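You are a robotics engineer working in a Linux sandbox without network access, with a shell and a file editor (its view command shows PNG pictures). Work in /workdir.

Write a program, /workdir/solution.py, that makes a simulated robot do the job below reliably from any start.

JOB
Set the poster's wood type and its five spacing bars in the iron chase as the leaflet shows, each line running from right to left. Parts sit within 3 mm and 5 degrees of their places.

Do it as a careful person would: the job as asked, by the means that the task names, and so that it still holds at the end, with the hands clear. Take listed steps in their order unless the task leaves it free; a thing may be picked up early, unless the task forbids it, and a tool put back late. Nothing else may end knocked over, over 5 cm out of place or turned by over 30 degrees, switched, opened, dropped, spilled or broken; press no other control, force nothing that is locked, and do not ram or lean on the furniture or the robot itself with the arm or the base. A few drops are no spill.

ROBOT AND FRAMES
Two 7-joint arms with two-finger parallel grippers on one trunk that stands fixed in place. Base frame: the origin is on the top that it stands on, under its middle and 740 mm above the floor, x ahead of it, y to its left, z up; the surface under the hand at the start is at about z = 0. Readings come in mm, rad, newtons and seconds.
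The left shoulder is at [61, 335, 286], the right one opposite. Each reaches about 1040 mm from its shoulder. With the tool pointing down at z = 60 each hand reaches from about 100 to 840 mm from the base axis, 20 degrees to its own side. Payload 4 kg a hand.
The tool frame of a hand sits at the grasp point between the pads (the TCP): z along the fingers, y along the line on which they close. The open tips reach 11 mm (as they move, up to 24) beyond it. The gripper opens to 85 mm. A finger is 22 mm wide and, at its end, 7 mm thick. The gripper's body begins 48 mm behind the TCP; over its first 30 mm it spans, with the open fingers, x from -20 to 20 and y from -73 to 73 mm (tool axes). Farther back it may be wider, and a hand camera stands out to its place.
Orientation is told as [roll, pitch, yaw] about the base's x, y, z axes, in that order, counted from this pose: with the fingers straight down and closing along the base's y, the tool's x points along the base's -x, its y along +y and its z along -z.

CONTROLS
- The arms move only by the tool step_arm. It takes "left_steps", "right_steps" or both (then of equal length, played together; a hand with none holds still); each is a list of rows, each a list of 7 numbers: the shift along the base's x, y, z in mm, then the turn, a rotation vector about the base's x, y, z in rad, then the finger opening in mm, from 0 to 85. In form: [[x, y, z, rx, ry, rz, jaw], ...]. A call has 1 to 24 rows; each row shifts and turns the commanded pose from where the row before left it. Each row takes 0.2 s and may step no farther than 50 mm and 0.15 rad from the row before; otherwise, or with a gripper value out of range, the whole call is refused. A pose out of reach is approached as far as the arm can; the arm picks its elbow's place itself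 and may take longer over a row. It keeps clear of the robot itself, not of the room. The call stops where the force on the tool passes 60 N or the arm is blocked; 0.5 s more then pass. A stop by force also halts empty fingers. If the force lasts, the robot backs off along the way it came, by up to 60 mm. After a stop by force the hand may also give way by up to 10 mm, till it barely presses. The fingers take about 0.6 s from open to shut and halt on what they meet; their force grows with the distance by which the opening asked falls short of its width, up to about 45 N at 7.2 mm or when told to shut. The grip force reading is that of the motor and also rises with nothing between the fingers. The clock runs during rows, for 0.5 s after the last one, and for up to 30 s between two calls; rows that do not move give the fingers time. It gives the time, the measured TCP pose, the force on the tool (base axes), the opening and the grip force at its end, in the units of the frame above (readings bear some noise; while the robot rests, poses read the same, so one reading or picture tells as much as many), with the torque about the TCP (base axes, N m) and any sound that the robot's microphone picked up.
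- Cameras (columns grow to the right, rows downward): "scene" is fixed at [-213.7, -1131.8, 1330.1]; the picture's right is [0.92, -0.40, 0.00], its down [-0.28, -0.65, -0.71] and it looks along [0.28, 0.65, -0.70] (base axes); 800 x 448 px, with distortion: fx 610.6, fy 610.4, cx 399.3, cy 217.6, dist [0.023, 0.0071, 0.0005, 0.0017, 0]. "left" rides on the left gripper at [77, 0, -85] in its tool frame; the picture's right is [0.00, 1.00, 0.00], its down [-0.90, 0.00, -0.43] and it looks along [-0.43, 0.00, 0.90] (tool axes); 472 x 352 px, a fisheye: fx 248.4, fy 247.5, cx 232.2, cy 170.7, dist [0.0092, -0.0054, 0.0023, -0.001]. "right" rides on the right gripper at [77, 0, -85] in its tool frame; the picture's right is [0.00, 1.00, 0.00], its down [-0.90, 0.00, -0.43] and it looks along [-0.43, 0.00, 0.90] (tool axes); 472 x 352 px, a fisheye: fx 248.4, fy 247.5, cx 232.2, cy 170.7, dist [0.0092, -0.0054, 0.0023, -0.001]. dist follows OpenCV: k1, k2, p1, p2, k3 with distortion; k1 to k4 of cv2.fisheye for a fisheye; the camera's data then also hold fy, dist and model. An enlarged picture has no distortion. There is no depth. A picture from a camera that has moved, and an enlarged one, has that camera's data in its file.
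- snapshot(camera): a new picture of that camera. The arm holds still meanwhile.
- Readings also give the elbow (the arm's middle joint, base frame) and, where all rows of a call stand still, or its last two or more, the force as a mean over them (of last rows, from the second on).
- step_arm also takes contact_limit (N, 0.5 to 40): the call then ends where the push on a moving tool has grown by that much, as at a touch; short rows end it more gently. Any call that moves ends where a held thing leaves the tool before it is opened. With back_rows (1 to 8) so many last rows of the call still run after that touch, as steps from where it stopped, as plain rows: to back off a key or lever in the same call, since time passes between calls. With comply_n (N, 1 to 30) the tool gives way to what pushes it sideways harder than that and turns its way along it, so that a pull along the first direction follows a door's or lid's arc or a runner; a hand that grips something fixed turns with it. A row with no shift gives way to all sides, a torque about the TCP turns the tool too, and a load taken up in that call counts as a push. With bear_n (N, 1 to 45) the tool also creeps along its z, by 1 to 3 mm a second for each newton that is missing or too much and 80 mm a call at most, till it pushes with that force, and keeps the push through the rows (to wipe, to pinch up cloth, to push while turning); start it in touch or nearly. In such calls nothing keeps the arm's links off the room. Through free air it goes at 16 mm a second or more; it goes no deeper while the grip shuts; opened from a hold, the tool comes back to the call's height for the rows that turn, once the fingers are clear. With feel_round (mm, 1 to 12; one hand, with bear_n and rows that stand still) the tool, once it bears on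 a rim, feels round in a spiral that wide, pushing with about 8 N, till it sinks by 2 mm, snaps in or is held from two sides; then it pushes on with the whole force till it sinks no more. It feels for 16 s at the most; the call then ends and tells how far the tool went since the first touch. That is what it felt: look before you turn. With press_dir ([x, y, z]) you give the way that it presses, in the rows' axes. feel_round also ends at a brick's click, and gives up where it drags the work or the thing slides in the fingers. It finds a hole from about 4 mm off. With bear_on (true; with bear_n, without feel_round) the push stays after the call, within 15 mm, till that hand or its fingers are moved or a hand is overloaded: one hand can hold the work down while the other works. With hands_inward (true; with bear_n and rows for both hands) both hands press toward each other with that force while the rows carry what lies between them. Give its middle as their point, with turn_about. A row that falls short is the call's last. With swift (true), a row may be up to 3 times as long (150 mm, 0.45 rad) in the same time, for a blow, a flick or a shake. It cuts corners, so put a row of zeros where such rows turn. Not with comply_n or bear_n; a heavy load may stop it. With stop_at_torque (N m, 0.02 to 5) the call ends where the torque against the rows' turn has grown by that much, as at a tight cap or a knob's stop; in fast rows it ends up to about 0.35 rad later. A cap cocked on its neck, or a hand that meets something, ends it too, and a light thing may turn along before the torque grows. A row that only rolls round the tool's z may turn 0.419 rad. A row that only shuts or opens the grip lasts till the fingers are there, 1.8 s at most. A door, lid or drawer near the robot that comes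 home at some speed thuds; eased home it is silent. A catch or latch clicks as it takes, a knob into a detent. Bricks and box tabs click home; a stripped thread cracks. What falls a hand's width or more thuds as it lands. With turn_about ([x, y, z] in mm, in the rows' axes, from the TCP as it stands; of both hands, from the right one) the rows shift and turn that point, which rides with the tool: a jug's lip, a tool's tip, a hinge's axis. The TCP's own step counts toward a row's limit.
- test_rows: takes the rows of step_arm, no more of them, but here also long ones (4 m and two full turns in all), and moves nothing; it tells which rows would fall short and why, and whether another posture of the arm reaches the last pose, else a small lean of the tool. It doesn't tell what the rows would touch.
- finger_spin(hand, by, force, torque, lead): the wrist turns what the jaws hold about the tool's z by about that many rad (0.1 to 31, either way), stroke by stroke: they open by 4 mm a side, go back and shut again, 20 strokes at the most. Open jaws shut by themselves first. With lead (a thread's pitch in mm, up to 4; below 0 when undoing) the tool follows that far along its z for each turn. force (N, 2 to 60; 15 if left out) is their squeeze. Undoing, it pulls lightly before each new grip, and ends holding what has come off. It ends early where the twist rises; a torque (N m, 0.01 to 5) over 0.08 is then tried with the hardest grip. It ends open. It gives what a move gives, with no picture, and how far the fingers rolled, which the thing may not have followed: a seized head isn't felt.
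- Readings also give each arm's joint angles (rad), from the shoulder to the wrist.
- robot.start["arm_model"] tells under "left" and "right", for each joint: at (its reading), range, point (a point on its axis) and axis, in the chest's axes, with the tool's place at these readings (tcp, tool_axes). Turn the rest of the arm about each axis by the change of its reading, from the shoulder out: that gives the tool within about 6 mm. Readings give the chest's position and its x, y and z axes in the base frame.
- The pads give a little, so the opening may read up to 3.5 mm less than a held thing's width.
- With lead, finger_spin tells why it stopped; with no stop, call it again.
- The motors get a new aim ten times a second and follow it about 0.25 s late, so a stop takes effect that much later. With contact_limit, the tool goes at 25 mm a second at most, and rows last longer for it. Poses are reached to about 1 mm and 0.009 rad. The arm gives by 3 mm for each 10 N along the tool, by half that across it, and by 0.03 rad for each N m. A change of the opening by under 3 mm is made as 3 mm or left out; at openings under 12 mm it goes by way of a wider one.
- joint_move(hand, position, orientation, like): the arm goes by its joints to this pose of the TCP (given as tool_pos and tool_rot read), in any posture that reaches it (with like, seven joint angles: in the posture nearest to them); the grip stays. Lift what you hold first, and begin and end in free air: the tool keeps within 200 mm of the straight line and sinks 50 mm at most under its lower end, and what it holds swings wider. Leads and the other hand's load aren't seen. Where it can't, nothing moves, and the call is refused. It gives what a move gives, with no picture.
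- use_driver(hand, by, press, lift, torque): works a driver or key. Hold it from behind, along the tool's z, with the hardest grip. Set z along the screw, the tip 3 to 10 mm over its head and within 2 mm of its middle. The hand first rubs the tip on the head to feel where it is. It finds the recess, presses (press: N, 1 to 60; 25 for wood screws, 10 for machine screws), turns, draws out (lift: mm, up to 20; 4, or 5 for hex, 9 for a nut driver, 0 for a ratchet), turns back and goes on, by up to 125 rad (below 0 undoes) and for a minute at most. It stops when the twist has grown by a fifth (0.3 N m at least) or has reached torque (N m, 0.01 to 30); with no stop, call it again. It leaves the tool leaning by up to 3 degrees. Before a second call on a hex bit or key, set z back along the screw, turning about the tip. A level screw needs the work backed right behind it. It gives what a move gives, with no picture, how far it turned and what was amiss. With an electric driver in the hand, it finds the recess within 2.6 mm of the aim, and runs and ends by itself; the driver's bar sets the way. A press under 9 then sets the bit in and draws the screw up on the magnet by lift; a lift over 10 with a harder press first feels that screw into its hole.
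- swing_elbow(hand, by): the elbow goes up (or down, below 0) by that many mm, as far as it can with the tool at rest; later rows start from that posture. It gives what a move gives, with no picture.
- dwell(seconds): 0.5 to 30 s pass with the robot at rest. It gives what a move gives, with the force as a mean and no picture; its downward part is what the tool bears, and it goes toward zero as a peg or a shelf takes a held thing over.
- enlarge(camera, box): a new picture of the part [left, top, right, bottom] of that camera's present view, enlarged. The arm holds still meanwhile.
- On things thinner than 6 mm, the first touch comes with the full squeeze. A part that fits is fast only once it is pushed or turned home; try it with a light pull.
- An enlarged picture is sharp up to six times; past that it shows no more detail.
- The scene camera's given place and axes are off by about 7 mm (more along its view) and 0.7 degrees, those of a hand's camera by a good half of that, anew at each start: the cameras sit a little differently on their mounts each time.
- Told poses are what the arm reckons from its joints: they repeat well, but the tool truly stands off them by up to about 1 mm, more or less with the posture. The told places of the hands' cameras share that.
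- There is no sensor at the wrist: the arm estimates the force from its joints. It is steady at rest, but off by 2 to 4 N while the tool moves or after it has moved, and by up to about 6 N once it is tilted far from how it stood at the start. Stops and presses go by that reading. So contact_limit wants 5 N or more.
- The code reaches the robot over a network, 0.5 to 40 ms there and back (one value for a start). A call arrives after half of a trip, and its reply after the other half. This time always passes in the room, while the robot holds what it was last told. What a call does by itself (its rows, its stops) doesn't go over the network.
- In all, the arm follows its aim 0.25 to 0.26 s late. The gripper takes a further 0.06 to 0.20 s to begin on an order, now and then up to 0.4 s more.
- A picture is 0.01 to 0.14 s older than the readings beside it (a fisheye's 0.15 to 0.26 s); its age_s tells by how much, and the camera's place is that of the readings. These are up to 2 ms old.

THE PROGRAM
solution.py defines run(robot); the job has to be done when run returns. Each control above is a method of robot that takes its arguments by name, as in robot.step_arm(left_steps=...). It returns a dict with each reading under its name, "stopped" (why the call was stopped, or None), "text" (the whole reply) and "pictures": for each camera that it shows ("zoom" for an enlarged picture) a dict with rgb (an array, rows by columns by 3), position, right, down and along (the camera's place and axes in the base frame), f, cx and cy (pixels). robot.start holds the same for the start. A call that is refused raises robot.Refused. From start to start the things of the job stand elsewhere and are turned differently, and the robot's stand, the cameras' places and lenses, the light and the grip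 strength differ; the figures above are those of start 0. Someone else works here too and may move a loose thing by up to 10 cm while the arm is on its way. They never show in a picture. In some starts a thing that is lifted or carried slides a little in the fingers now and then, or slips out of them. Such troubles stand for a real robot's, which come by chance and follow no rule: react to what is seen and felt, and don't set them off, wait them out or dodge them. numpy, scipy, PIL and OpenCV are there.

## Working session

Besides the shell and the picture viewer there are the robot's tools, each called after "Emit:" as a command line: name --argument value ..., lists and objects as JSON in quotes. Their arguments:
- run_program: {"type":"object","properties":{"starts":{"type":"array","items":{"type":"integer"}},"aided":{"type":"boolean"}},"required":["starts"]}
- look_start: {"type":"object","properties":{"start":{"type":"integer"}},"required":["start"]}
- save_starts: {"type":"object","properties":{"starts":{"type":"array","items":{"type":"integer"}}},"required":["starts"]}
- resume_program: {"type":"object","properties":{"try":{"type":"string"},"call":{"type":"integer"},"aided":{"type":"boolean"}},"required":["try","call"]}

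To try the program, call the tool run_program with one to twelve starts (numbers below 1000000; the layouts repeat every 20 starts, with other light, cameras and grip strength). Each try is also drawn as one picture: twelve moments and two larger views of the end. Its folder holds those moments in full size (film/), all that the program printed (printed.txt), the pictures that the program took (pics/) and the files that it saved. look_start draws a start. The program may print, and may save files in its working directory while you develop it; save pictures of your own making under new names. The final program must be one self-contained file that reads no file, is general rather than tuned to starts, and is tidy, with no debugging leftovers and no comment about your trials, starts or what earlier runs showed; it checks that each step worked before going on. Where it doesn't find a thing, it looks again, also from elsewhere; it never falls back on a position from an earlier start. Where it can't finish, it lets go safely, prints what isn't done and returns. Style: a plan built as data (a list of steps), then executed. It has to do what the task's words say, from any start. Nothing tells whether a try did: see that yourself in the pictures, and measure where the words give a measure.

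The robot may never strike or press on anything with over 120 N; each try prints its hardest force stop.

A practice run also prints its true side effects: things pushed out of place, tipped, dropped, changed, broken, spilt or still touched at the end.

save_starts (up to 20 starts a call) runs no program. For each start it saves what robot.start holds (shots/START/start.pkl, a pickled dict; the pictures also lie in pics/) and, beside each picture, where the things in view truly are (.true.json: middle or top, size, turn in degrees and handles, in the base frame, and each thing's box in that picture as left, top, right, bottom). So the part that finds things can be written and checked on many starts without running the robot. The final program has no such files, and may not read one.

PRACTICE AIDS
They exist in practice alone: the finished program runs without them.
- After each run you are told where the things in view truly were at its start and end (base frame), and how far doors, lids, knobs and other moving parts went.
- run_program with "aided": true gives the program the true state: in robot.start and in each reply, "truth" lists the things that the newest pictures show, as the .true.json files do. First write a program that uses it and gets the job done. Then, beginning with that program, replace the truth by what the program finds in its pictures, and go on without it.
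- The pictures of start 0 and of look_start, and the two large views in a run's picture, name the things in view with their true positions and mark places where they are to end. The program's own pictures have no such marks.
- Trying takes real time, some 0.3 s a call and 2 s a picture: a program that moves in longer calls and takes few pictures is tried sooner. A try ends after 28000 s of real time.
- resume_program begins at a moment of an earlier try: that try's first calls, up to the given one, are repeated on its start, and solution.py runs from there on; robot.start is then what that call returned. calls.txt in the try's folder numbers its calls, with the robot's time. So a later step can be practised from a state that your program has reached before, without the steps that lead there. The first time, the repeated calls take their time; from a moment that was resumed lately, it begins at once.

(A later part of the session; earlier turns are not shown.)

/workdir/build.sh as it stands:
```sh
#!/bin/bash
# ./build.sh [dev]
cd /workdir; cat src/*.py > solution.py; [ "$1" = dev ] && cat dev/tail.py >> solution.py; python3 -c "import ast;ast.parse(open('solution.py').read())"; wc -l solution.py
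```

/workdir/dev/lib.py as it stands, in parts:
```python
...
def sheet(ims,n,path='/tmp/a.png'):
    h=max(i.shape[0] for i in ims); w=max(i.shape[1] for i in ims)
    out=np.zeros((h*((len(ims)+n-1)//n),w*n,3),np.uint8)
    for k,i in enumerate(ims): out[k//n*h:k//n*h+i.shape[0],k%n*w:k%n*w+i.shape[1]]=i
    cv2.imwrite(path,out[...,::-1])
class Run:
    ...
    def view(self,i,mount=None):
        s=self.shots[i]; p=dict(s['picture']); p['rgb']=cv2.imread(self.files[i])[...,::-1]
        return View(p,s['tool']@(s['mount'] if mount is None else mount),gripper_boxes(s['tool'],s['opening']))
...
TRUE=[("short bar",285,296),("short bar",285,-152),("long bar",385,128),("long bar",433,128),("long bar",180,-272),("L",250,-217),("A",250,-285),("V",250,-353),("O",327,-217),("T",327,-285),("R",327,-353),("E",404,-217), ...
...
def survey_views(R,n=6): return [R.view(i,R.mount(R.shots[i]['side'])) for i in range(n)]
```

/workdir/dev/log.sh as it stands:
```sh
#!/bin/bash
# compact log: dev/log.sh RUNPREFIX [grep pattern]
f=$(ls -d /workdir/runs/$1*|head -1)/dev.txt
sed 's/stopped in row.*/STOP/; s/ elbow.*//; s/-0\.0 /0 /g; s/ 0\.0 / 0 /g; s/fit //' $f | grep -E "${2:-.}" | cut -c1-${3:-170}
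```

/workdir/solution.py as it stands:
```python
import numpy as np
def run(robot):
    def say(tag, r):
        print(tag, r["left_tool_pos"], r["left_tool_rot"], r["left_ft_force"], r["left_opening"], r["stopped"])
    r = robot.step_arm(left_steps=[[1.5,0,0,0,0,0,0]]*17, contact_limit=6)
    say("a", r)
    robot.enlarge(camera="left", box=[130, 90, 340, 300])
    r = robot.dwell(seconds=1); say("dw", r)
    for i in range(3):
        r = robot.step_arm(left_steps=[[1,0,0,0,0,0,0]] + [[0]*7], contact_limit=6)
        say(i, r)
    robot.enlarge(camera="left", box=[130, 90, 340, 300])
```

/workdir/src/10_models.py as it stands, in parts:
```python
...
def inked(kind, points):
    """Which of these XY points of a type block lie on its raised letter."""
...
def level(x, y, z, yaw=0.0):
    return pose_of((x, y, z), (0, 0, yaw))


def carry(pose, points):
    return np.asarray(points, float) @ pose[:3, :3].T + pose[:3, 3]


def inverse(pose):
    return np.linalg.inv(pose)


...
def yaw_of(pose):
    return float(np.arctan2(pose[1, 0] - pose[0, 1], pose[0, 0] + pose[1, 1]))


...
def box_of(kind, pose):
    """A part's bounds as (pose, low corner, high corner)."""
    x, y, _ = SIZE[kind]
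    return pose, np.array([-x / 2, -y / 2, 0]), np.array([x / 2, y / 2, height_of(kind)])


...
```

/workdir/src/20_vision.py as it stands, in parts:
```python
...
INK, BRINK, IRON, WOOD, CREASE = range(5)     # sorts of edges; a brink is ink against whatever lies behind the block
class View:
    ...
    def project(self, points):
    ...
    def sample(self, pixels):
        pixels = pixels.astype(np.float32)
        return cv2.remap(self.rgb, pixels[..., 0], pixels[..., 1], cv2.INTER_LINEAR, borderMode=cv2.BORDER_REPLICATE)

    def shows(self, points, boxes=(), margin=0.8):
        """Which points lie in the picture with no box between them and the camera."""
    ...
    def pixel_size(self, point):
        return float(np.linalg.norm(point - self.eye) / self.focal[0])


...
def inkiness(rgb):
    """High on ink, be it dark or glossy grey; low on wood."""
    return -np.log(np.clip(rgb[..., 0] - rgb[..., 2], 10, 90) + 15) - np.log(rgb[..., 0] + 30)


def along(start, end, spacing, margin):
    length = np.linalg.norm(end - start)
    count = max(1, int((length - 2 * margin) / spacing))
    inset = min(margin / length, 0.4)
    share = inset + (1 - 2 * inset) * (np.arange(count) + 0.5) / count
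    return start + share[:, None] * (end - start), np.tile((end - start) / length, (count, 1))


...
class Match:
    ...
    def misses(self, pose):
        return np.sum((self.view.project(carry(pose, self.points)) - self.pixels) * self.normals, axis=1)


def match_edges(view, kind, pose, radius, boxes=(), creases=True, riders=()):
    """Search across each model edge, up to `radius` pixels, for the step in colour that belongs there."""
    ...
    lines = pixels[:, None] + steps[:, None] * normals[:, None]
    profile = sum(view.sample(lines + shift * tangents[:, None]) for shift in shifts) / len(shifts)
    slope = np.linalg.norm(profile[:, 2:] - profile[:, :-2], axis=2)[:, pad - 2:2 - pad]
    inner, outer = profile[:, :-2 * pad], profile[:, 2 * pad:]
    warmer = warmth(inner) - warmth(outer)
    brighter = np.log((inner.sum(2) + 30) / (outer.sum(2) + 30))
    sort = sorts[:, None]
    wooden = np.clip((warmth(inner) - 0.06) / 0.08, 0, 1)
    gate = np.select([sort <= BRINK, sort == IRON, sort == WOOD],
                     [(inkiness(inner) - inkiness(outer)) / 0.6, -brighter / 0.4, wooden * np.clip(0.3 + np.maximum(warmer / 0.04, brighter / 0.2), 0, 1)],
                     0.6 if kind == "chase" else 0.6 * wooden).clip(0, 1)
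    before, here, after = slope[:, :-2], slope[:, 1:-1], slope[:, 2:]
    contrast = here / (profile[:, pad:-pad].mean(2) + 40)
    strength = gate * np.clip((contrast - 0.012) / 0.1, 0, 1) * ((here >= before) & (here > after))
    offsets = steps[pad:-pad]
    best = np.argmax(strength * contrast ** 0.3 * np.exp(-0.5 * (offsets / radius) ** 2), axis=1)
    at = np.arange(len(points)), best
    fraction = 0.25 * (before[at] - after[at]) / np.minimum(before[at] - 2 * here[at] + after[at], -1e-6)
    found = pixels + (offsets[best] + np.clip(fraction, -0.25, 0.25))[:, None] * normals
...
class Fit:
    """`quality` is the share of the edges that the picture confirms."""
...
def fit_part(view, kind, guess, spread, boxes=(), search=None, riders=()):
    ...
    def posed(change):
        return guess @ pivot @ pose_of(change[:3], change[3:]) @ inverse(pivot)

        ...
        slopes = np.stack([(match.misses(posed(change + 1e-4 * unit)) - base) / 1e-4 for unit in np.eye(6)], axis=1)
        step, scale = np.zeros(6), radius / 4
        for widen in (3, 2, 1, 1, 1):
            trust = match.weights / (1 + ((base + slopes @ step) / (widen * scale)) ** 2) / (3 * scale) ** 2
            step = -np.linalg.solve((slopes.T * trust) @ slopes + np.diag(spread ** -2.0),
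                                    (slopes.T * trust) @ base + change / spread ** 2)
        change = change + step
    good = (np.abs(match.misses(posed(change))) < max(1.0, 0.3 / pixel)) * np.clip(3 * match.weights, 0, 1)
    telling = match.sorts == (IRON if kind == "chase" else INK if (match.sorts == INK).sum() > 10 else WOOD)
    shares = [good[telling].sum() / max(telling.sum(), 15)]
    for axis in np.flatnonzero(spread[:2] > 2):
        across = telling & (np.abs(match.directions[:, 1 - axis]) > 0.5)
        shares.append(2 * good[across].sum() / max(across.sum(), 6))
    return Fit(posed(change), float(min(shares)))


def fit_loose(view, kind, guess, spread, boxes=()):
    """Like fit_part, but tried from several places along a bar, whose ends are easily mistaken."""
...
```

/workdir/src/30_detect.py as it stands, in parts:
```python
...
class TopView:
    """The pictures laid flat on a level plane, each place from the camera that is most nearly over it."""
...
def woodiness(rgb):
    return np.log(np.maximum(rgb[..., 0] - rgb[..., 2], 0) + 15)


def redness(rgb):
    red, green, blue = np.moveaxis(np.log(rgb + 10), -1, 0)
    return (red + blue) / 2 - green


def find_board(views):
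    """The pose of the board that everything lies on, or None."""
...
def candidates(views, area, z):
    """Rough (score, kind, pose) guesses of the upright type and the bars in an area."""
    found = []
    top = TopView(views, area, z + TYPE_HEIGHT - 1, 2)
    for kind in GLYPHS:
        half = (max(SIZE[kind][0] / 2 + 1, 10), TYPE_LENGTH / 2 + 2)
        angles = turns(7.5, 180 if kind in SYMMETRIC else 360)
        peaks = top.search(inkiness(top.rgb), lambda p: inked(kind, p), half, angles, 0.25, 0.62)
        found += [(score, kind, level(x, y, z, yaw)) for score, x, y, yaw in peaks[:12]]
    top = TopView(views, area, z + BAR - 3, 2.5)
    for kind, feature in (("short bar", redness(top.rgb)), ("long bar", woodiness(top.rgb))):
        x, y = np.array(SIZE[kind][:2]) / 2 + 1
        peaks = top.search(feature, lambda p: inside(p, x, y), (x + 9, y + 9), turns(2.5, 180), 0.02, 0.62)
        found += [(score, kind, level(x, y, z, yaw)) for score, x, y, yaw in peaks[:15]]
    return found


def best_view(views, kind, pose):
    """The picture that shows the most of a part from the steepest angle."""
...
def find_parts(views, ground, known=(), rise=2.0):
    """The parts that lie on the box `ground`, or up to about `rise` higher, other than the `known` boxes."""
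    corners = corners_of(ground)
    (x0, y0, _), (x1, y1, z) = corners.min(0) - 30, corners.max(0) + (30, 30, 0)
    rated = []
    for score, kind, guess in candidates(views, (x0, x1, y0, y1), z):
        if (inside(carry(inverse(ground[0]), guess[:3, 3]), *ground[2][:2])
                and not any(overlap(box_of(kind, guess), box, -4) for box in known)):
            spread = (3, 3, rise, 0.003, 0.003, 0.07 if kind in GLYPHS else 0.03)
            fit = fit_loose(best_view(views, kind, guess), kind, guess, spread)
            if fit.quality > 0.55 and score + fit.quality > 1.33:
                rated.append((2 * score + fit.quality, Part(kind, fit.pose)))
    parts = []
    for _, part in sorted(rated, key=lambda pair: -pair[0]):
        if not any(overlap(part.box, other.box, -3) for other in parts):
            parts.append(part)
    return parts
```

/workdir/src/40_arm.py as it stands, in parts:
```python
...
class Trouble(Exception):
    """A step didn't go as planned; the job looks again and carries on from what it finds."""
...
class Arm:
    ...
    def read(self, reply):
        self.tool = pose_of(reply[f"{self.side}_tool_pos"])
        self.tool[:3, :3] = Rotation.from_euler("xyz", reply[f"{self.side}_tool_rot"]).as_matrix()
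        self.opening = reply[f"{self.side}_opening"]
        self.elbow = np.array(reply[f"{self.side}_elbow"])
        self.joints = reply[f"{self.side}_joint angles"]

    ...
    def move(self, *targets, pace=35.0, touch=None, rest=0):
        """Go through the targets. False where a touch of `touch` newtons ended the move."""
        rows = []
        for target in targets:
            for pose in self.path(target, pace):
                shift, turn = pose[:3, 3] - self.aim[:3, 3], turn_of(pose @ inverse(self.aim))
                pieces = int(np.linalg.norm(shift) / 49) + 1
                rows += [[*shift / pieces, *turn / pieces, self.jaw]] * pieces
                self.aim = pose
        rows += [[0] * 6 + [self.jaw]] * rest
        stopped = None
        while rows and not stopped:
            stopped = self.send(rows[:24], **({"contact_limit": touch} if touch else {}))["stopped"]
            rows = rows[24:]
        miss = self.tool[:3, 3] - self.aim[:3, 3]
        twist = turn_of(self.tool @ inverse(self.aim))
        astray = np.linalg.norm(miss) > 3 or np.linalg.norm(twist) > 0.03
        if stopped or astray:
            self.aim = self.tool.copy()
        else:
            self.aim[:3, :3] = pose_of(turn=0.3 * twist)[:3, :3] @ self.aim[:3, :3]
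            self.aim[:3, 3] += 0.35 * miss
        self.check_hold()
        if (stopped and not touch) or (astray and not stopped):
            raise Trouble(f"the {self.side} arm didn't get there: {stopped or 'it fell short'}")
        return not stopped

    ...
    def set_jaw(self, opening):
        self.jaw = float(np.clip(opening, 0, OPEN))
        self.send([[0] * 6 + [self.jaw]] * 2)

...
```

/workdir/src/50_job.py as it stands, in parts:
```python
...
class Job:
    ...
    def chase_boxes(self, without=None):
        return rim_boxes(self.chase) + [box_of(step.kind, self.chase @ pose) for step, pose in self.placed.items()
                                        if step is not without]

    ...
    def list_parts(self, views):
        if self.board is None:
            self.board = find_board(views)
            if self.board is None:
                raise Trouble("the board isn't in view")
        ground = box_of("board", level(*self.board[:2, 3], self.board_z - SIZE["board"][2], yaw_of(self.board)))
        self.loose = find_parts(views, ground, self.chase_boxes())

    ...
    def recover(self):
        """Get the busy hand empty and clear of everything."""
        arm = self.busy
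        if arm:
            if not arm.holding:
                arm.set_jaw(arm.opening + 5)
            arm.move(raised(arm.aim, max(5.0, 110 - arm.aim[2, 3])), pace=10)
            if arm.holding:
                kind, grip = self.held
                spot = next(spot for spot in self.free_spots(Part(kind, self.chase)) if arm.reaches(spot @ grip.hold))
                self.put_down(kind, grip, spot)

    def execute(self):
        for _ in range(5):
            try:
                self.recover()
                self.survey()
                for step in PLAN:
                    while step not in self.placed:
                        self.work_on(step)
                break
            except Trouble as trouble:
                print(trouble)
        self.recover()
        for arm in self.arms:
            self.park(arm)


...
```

View /tmp/a.png

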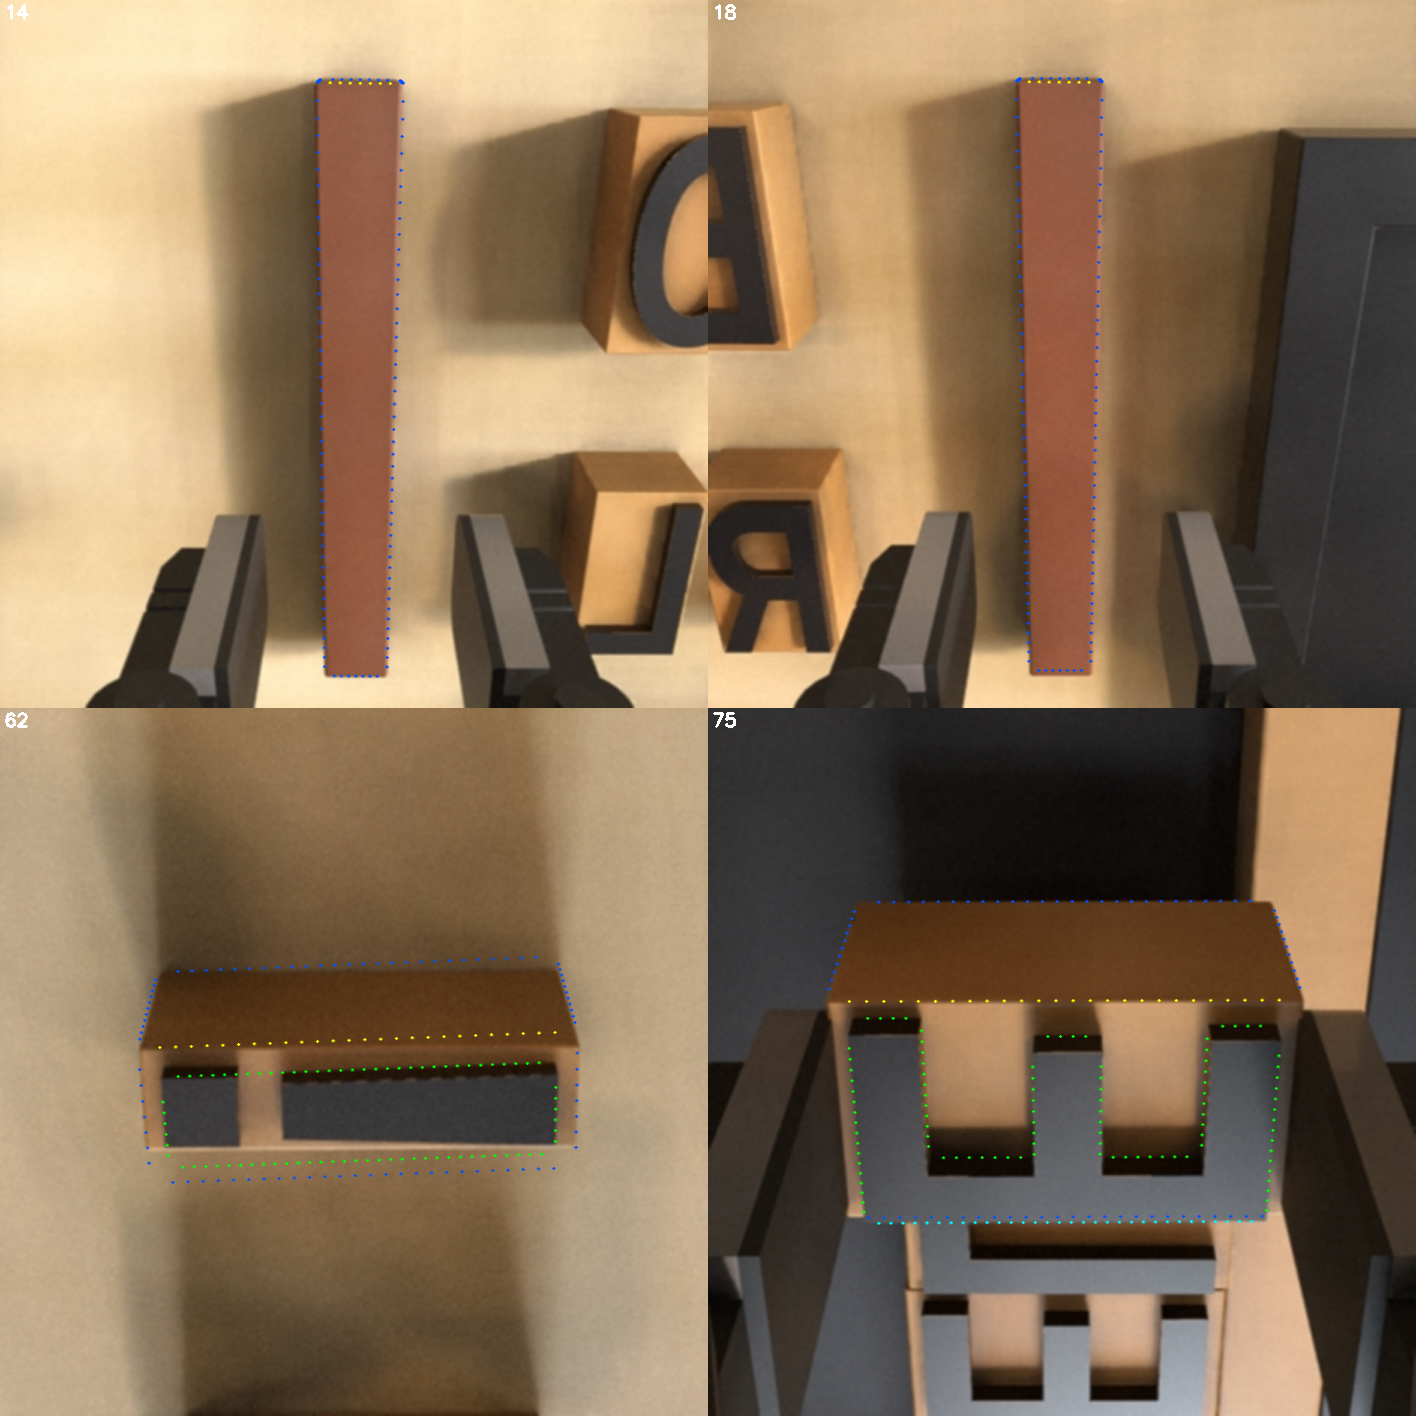

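```bash
cd /workdir; python3 - <<'EOF'
import re
def sub(f,a,b):
    s=open(f).read(); assert s.count(a)==1,(f,a,s.count(a)); open(f,'w').write(s.replace(a,b))
sub('src/30_detect.py','''def redness(rgb):
    red, green, blue = np.moveaxis(np.log(rgb + 10), -1, 0)
    return (red + blue) / 2 - green


''','')
sub('src/20_vision.py','''def along(start''','''def redness(rgb):
    red, green, blue = np.moveaxis(np.log(rgb + 10), -1, 0)
    return (red + blue) / 2 - green


def along(start''')
sub('src/20_vision.py','''    gate = np.select([sort <= BRINK, sort == IRON, sort == WOOD],
                     [(inkiness(inner) - inkiness(outer)) / 0.6, -brighter / 0.4, wooden * np.clip(0.3 + np.maximum(warmer / 0.04, brighter / 0.2), 0, 1)],
''','''    stands_out = np.maximum(warmer / 0.04, brighter / 0.2)
    if kind == "short bar":
        stands_out = np.maximum(stands_out, (redness(inner) - redness(outer)) / 0.06)
    gate = np.select([sort <= BRINK, sort == IRON, sort == WOOD],
                     [(inkiness(inner) - inkiness(outer)) / 0.6, -brighter / 0.4, wooden * np.clip(0.3 + stands_out, 0, 1)],
''')
s=open('src/20_vision.py').read().rstrip('\n')+'''


def likeness(view, kind, pose, boxes=()):
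    """How well the ink on a block's face agrees with this letter: a correlation, 1 at best."""
    x, y = (np.linspace(0.7 - size / 2, size / 2 - 0.7, int(size * 1.5)) for size in SIZE[kind][:2])
    face = np.stack(np.broadcast_arrays(x, y[:, None], TYPE_BODY), axis=-1)
    eye = carry(inverse(pose), view.eye)
    rays = (eye - face) / max(eye[2] - TYPE_BODY, 1) * (TYPE_HEIGHT - TYPE_BODY)
    expected = np.any([inked(kind, face + share * rays) for share in (0, 0.5, 1)], axis=0)
    shown = view.shows(carry(pose, face), boxes)
    if min((shown & expected).sum(), (shown & ~expected).sum()) < 30:
        return 0.0
    return float(np.corrcoef(expected[shown], inkiness(view.sample(view.project(carry(pose, face))))[shown])[0, 1])


'''
open('src/20_vision.py','w').write(s)
EOF
cat dev/det.py; cat > dev/like.py <<'EOF'
exec(open('/workdir/dev/lib.py').read())
for name in sys.argv[1:]:
    R=Run(name); V=survey_views(R); z=12.0
    out=[]
    C=candidates(V,(130,480,-450,500),z)
    for k,x,y in TRUE:
        if k not in GLYPHS: continue
        res=[]
        for s,kind,g in C:
            if kind in GLYPHS and np.hypot(g[0,3]-x,g[1,3]-y)<12:
                v=best_view(V,kind,g); f=fit_loose(v,kind,g,(3,3,2,.003,.003,.07))
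                res.append((likeness(v,kind,f.pose),f.quality,s,kind,np.hypot(f.pose[0,3]-x,f.pose[1,3]-y),np.degrees(yaw_of(f.pose))))
        good=[r for r in res if r[3]==k and r[4]<3 and (k in 'IO' or abs(r[5]+90)<10)]; bad=[r for r in res if r not in good]
        f=lambda L:"%s l%.2f q%.2f s%.2f"%(lambda r:(r[3],r[0],r[1],r[2]))(max(L,key=lambda r:2*r[0]+r[1])) if L else '-'
        if k in 'I!' or not good or max(good)[0]<0.8 or (bad and max(bad)[0]>max(good)[0]-0.15): out.append(f(good)+' / '+f(bad))
    print(name,' | '.join(out))
EOF
time python3 dev/like.py 010_start1 010_start3 010_start4 010_start5 010_start6 010_start7 010_start8 017_start2 017_start4
```

```text
exec(open('/workdir/dev/lib.py').read())
import time
for name in sys.argv[1:]:
    R=Run(name); views=survey_views(R); t=time.time()
    B=find_board(views); P=find_parts(views,box_of('board',B))
    def ok(p,k,x,y): return p.kind==k and np.hypot(p.pose[0,3]-x,p.pose[1,3]-y)<4.5 and abs(wrap(yaw_of(p.pose)+np.pi/2,np.pi if k in SYMMETRIC else 2*np.pi))<.05
    print(name,B[:2,3],'t %.0f'%(time.time()-t),'miss',[t for t in TRUE if not any(ok(p,*t) for p in P)],'false',[(p.kind,p.pose[:3,3].round()) for p in P if not any(ok(p,*t) for t in TRUE)])
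010_start1 L l0.89 q1.00 s0.86 / T l0.76 q0.82 s0.78 | T l0.91 q1.00 s0.89 / L l0.80 q0.86 s0.74 | I l0.89 q1.00 s0.93 / ! l0.59 q0.53 s0.83 | T l0.91 q1.00 s0.85 / L l0.81 q0.86 s0.77 | ! l0.81 q1.00 s0.85 / L l0.68 q0.61 s0.66
010_start3 A l0.87 q0.98 s0.86 / V l0.74 q0.50 s0.76 | V l0.87 q0.94 s0.84 / A l0.77 q0.48 s0.76 | T l0.89 q1.00 s0.86 / L l0.76 q0.87 s0.68 | I l0.86 q1.00 s0.90 / ! l0.66 q0.67 s0.83 | T l0.91 q1.00 s0.87 / L l0.81 q0.86 s0.73 | ! l0.81 q1.00 s0.90 / I l0.72 q0.62 s0.79
010_start4 A l0.89 q0.99 s0.88 / V l0.77 q0.55 s0.78 | T l0.91 q1.00 s0.87 / L l0.76 q0.88 s0.70 | I l0.86 q1.00 s0.90 / ! l0.63 q0.56 s0.85 | T l0.91 q1.00 s0.87 / L l0.82 q0.87 s0.75 | ! l0.80 q1.00 s0.88 / L l0.69 q0.62 s0.63
010_start5 V l0.87 q0.95 s0.88 / A l0.76 q0.44 s0.78 | - / E l0.86 q0.96 s0.83 | I l0.87 q1.00 s0.88 / ! l0.60 q0.52 s0.81 | T l0.91 q1.00 s0.85 / L l0.81 q0.88 s0.71 | ! l0.80 q1.00 s0.87 / L l0.70 q0.62 s0.65
010_start6 T l0.92 q1.00 s0.89 / L l0.78 q0.87 s0.73 | I l0.90 q1.00 s0.93 / ! l0.63 q0.64 s0.86 | T l0.92 q1.00 s0.85 / L l0.82 q0.86 s0.75 | ! l0.82 q1.00 s0.88 / L l0.72 q0.64 s0.66
010_start7 L l0.90 q1.00 s0.83 / T l0.77 q0.81 s0.79 | T l0.91 q0.99 s0.85 / L l0.80 q0.85 s0.72 | I l0.91 q0.88 s0.87 / ! l0.68 q0.59 s0.80 | T l0.91 q1.00 s0.84 / L l0.81 q0.84 s0.76 | ! l0.81 q1.00 s0.87 / L l0.70 q0.62 s0.68
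010_start8 A l0.88 q0.98 s0.88 / V l0.76 q0.60 s0.76 | V l0.87 q0.95 s0.82 / A l0.78 q0.65 s0.74 | T l0.90 q1.00 s0.83 / L l0.76 q0.86 s0.70 | I l0.89 q1.00 s0.89 / ! l0.67 q0.64 s0.82 | T l0.92 q1.00 s0.90 / L l0.83 q0.87 s0.77 | ! l0.82 q1.00 s0.89 / L l0.70 q0.58 s0.66
017_start2 L l0.88 q0.99 s0.84 / I l0.74 q0.95 s0.81 | A l0.84 q0.84 s0.86 / I l0.64 q0.73 s0.71 | V l0.87 q0.94 s0.84 / I l0.72 q0.66 s0.72 | T l0.85 q0.97 s0.86 / L l0.80 q0.85 s0.78 | I l0.82 q1.00 s0.84 / ! l0.58 q0.48 s0.77 | T l0.90 q1.00 s0.88 / L l0.81 q0.86 s0.80 | ! l0.80 q1.00 s0.73 / -
017_start4 V l0.91 q0.99 s0.83 / A l0.79 q0.58 s0.75 | T l0.92 q1.00 s0.85 / L l0.78 q0.91 s0.71 | I l0.91 q1.00 s0.88 / L l0.64 q0.32 s0.66 | T l0.91 q0.99 s0.85 / L l0.79 q0.85 s0.71 | - / -
real	1m8.164s
user	1m8.124s
sys	0m0.184s
```

```bash
cd /workdir; python3 -c "
exec(open('dev/lib.py').read())
ims=[]
for n in ('017_start4','017_start2','010_start5'):
    R=Run(n); V=survey_views(R)
    top=TopView(V,(200,480,300,500),35,0.6)
    f=inkiness(top.rgb); g=np.clip((f+10.2)/3*255,0,255).astype(np.uint8)
    ims+= [top.rgb.astype(np.uint8), np.dstack([g]*3)]
sheet(ims,2)
"; ./dev/log.sh 017_start4 "parts|TROUBLE" 400
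```

```text
   parts 18 short bar(285,296,12,90) U(404,362,12,-90) short bar(285,-152,12,90) E(250,431,12,-90) A(250,-285,13,-90) I(404,-285,13,90) R(250,363,12,-90) L(250,-216,11,-90) E(327,363,12,-90) T(327,-285,11,-90) T(327,430,11,-90) V(250,-353,12,-90) R(327,-353,13,-90) O(327,-217,12,90) E(404,-217,13,-90) long bar(433,127,12,90) long bar(180,-271,12,90) long bar(385,127,11,90)
   TROUBLE work_on no ! is in view
   parts 2 !(404,430,12,-90) I(232,213,11,90)
```

View /tmp/a.png

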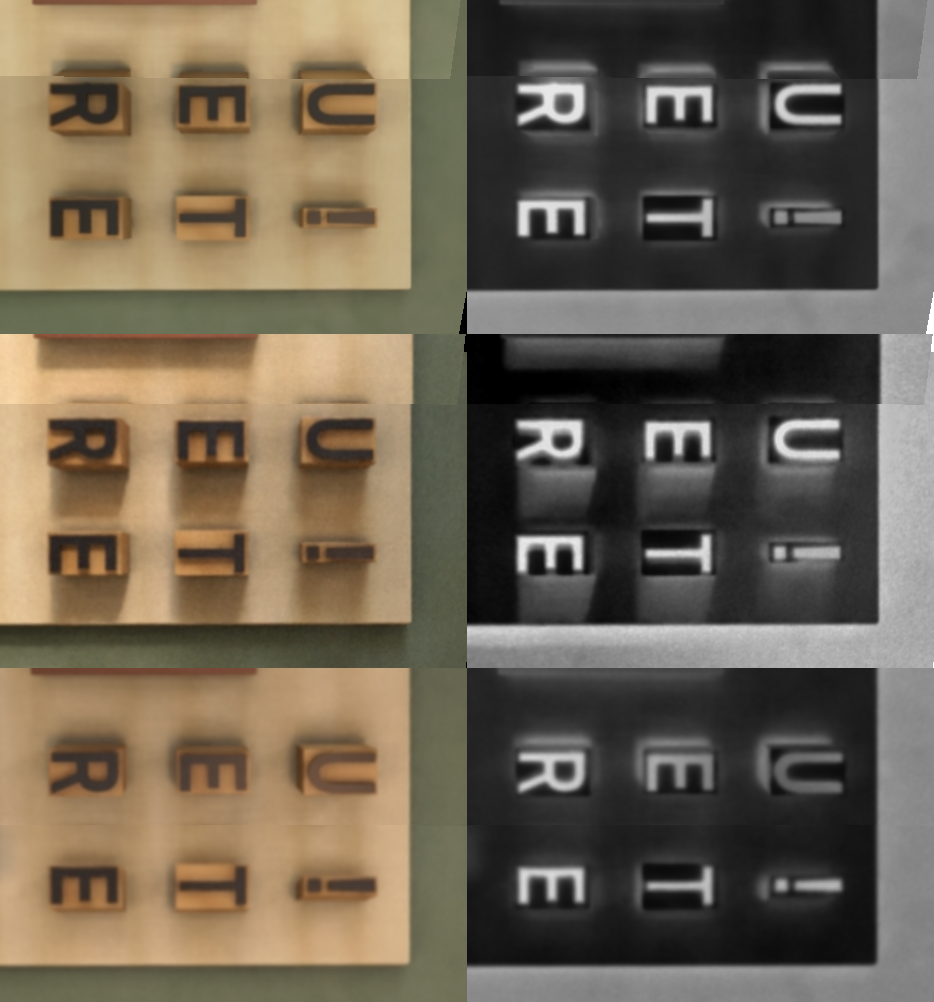

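```bash
cd /workdir; cat > dev/ed.py <<'EOF'
def sub(f,a,b):
    f='/workdir/src/'+f if '/' not in f else f
    s=open(f).read(); assert s.count(a)==1,(f,a,s.count(a)); open(f,'w').write(s.replace(a,b))
EOF
python3 - <<'EOF'
exec(open('dev/ed.py').read())
sub('30_detect.py','0.25, 0.62)\n        found += [(score, kind, level(x, y, z, yaw)) for score, x, y, yaw in peaks[:12]]','0.2, 0.58)\n        found += [(score, kind, level(x, y, z, yaw)) for score, x, y, yaw in peaks[:40]]')
sub('30_detect.py','''            fit = fit_loose(best_view(views, kind, guess), kind, guess, spread)
            if fit.quality > 0.55 and score + fit.quality > 1.33:
''','''            view = best_view(views, kind, guess)
            fit = fit_loose(view, kind, guess, spread)
            if kind in GLYPHS:
                score = likeness(view, kind, fit.pose)
            if fit.quality > 0.55 and score + fit.quality > (1.55 if kind in GLYPHS else 1.33):
''')
sub('40_arm.py','''        if (stopped and not touch) or (astray and not stopped):
            raise Trouble(f"the {self.side} arm didn't get there: {stopped or 'it fell short'}")
        return not stopped''','''        if (stopped or astray) and not touch:
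            raise Trouble(f"the {self.side} arm didn't get there: {stopped or 'it fell short'}")
        return not (stopped or astray)''')
sub('50_job.py','''            if not arm.holding:
                arm.set_jaw(arm.opening + 5)
''','''            if not arm.holding and arm.opening > 12:
                arm.set_jaw(arm.opening + 5)
''')
sub('50_job.py','''        for _ in range(5):
            try:
''','''        idle, best = 0, -1
        while idle < 3:
            idle, best = (0 if len(self.placed) > best else idle + 1), max(best, len(self.placed))
            try:
''')
sub('50_job.py','find_parts(views, ground, self.chase_boxes())','find_parts(views, ground, [box_of("chase", self.chase)])')
EOF
time python3 dev/det.py 010_start1 010_start3 010_start4 010_start5 010_start6 010_start7 010_start8 017_start2 017_start4; ./build.sh dev
```

```text
010_start1 [306.  30.] t 13 miss [] false []
010_start3 [306.  30.] t 12 miss [] false []
010_start4 [300.  30.] t 12 miss [] false []
010_start5 [306.  30.] t 12 miss [] false []
010_start6 [306.  30.] t 13 miss [] false []
010_start7 [306.  30.] t 13 miss [] false []
010_start8 [306.  30.] t 12 miss [] false []
017_start2 [300.  30.] t 13 miss [('long bar', 385, 128)] false []
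017_start4 [300.  30.] t 13 miss [('long bar', 385, 128)] false []
1299 solution.py
real	1m54.054s
user	1m53.983s
sys	0m0.208s
```

```bash
cd /workdir; python3 -c "
exec(open('dev/lib.py').read())
for n in ('017_start4','017_start2'):
    R=Run(n); V=survey_views(R)
    for z in (12,11.5):
      for s,k,g in candidates(V,(330,480,0,260),z):
        if k=='long bar':
            v=best_view(V,k,g); f=fit_loose(v,k,g,(3,3,2,.003,.003,.03)); print(n,z,'%.2f %.2f'%(s,f.quality),g[:3,3],f.pose[:3,3],V.index(v))
top=TopView(V,(130,480,-60,300),25,0.6)
sheet([top.rgb.astype(np.uint8),np.dstack([np.clip((woodiness(top.rgb)-3.5)*180,0,255).astype(np.uint8)]*3)],2)
"
```

```text
017_start4 12 0.81 0.48 [385.  127.5  12. ] [385.18 126.57  11.05] 2
017_start4 12 0.78 0.90 [432.5 127.5  12. ] [432.91 126.56  11.68] 2
017_start4 12 0.63 0.27 [385.  257.5  12. ] [384.21 250.31  11.19] 1
017_start4 11.5 0.81 0.61 [385.  127.5  11.5] [385.02 126.53  11.1 ] 2
017_start4 11.5 0.78 0.91 [432.5 127.5  11.5] [432.98 126.51  11.41] 2
017_start4 11.5 0.62 0.27 [385.  257.5  11.5] [384.26 250.44  10.74] 1
017_start2 12 0.85 0.52 [385.  127.5  12. ] [385.67 127.98  11.28] 2
017_start2 12 0.83 0.95 [432.5 127.5  12. ] [433.33 127.74  11.97] 2
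017_start2 11.5 0.84 0.51 [385.  127.5  11.5] [385.83 128.43  10.39] 2
017_start2 11.5 0.82 0.95 [432.5 127.5  11.5] [433.37 127.77  11.84] 2
```

View /tmp/a.png

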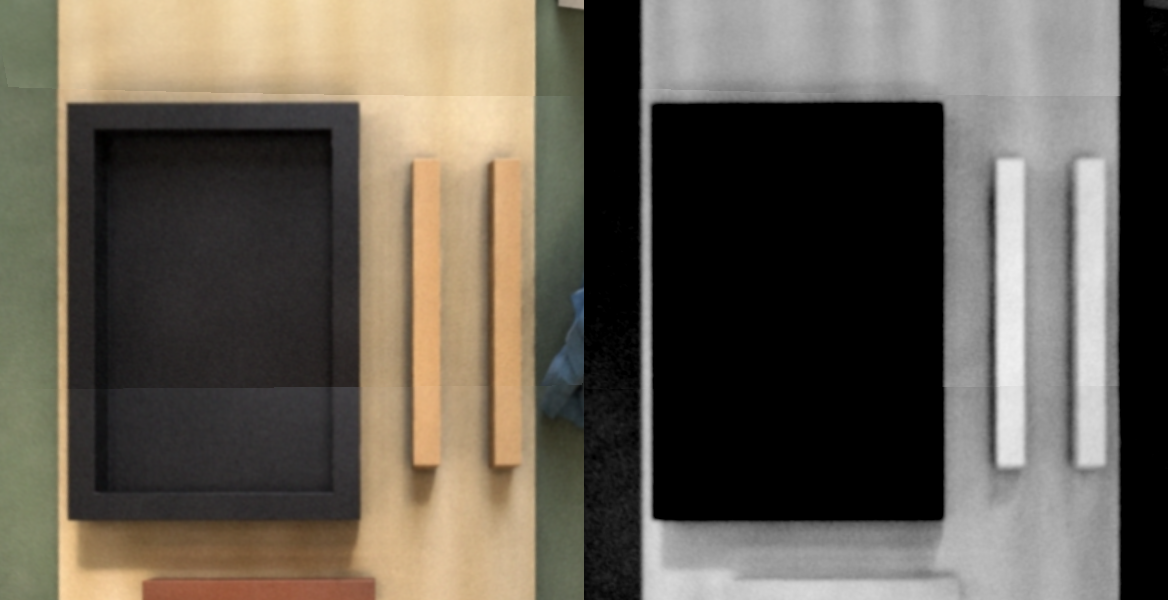

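```bash
cd /workdir; python3 -c "
exec(open('dev/lib.py').read())
ims=[]
for n in ('017_start4','017_start2'):
    R=Run(n); V=survey_views(R); v=V[2]; k='long bar'
    f=fit_loose(v,k,level(385,127.5,12,np.pi/2),(3,3,2,.003,.003,.03))
    m=match_edges(v,k,f.pose,2.0); K=5
    im=cv2.resize(v.rgb.astype(np.uint8),None,fx=K,fy=K,interpolation=cv2.INTER_CUBIC)
    u=v.project(carry(f.pose,m.points)); miss=m.misses(f.pose)
    for p,w,e,s in zip(u,m.weights,miss,m.sorts):
        cv2.circle(im,tuple(((p+.5)*K).astype(int).tolist()),2,(0,255,0) if w>.3 and abs(e)<1 else (0,0,255) if w>.3 else (255,0,0),-1)
    lo=np.maximum((u.min(0)-12)*K,0).astype(int); hi=((u.max(0)+12)*K).astype(int)
    ims.append(im[lo[1]:hi[1],lo[0]:hi[0]]); print(f.quality, v.eye, v.pixel_size(f.pose[:3,3]))
sheet(ims,2)
"
```

```text
0.4769258626302083 [347.84  91.5  298.38] 0.8796300360775662
0.5207176208496094 [349.13  86.98 309.02] 0.9102827572880926
```

View /tmp/a.png

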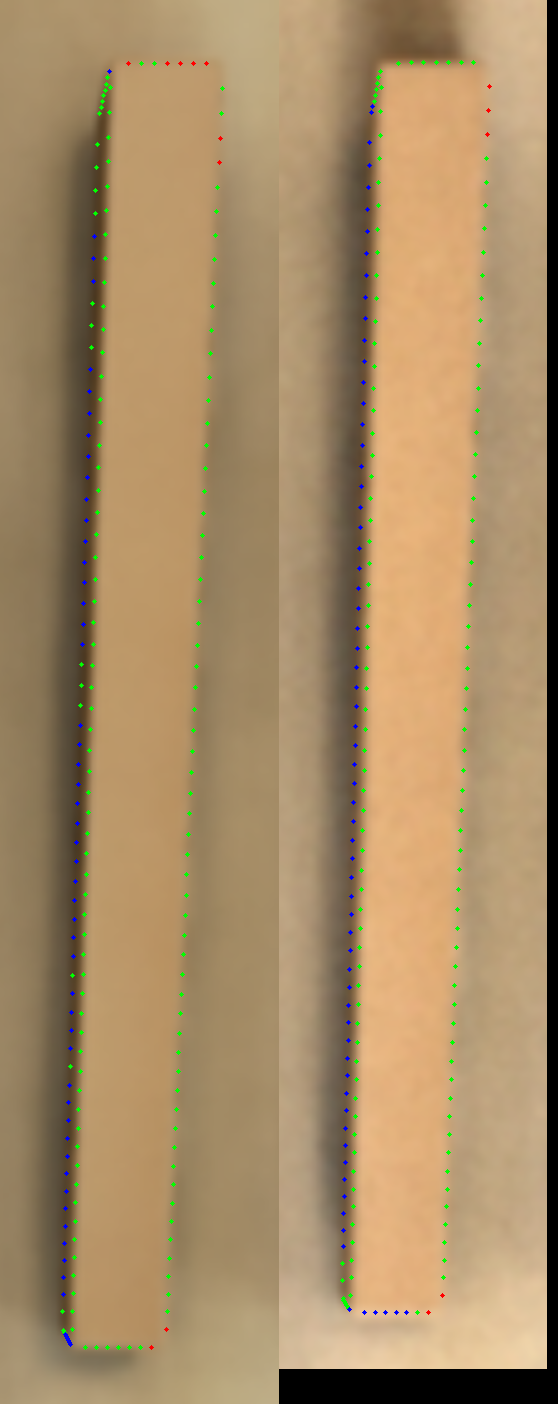

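```bash
cd /workdir; python3 - <<'EOF'
exec(open('dev/ed.py').read())
sub('20_vision.py','''    telling = match.sorts == (IRON if kind == "chase" else INK if (match.sorts == INK).sum() > 10 else WOOD)
    shares = [good[telling].sum() / max(telling.sum(), 15)]
    for axis in np.flatnonzero(spread[:2] > 2):
        across = telling & (np.abs(match.directions[:, 1 - axis]) > 0.5)
        shares.append(2 * good[across].sum() / max(across.sum(), 6))
    return Fit(posed(change), float(min(shares)))
''','''

    def confirmed(telling):
        shares = [good[telling].sum() / max(telling.sum(), 15)]
        for axis in np.flatnonzero(spread[:2] > 2):
            across = telling & (np.abs(match.directions[:, 1 - axis]) > 0.5)
            shares.append(2 * good[across].sum() / max(across.sum(), 6))
        return float(min(shares))

    if kind == "chase" or (match.sorts == INK).sum() > 10:
        return Fit(posed(change), confirmed(match.sorts == (IRON if kind == "chase" else INK)))
    return Fit(posed(change), max(confirmed(match.sorts == WOOD), confirmed(match.points[:, 2] == SIZE[kind][2])))
'''.replace('\n\n','\n',1))
EOF
time python3 dev/det.py 010_start1 010_start5 017_start2 017_start4; ./build.sh dev
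```

```text
010_start1 [306.  30.] t 13 miss [] false []
010_start5 [306.  30.] t 11 miss [] false []
017_start2 [300.  30.] t 13 miss [] false []
017_start4 [300.  30.] t 13 miss [] false []
1304 solution.py
real	0m50.622s
user	0m50.626s
sys	0m0.120s
```

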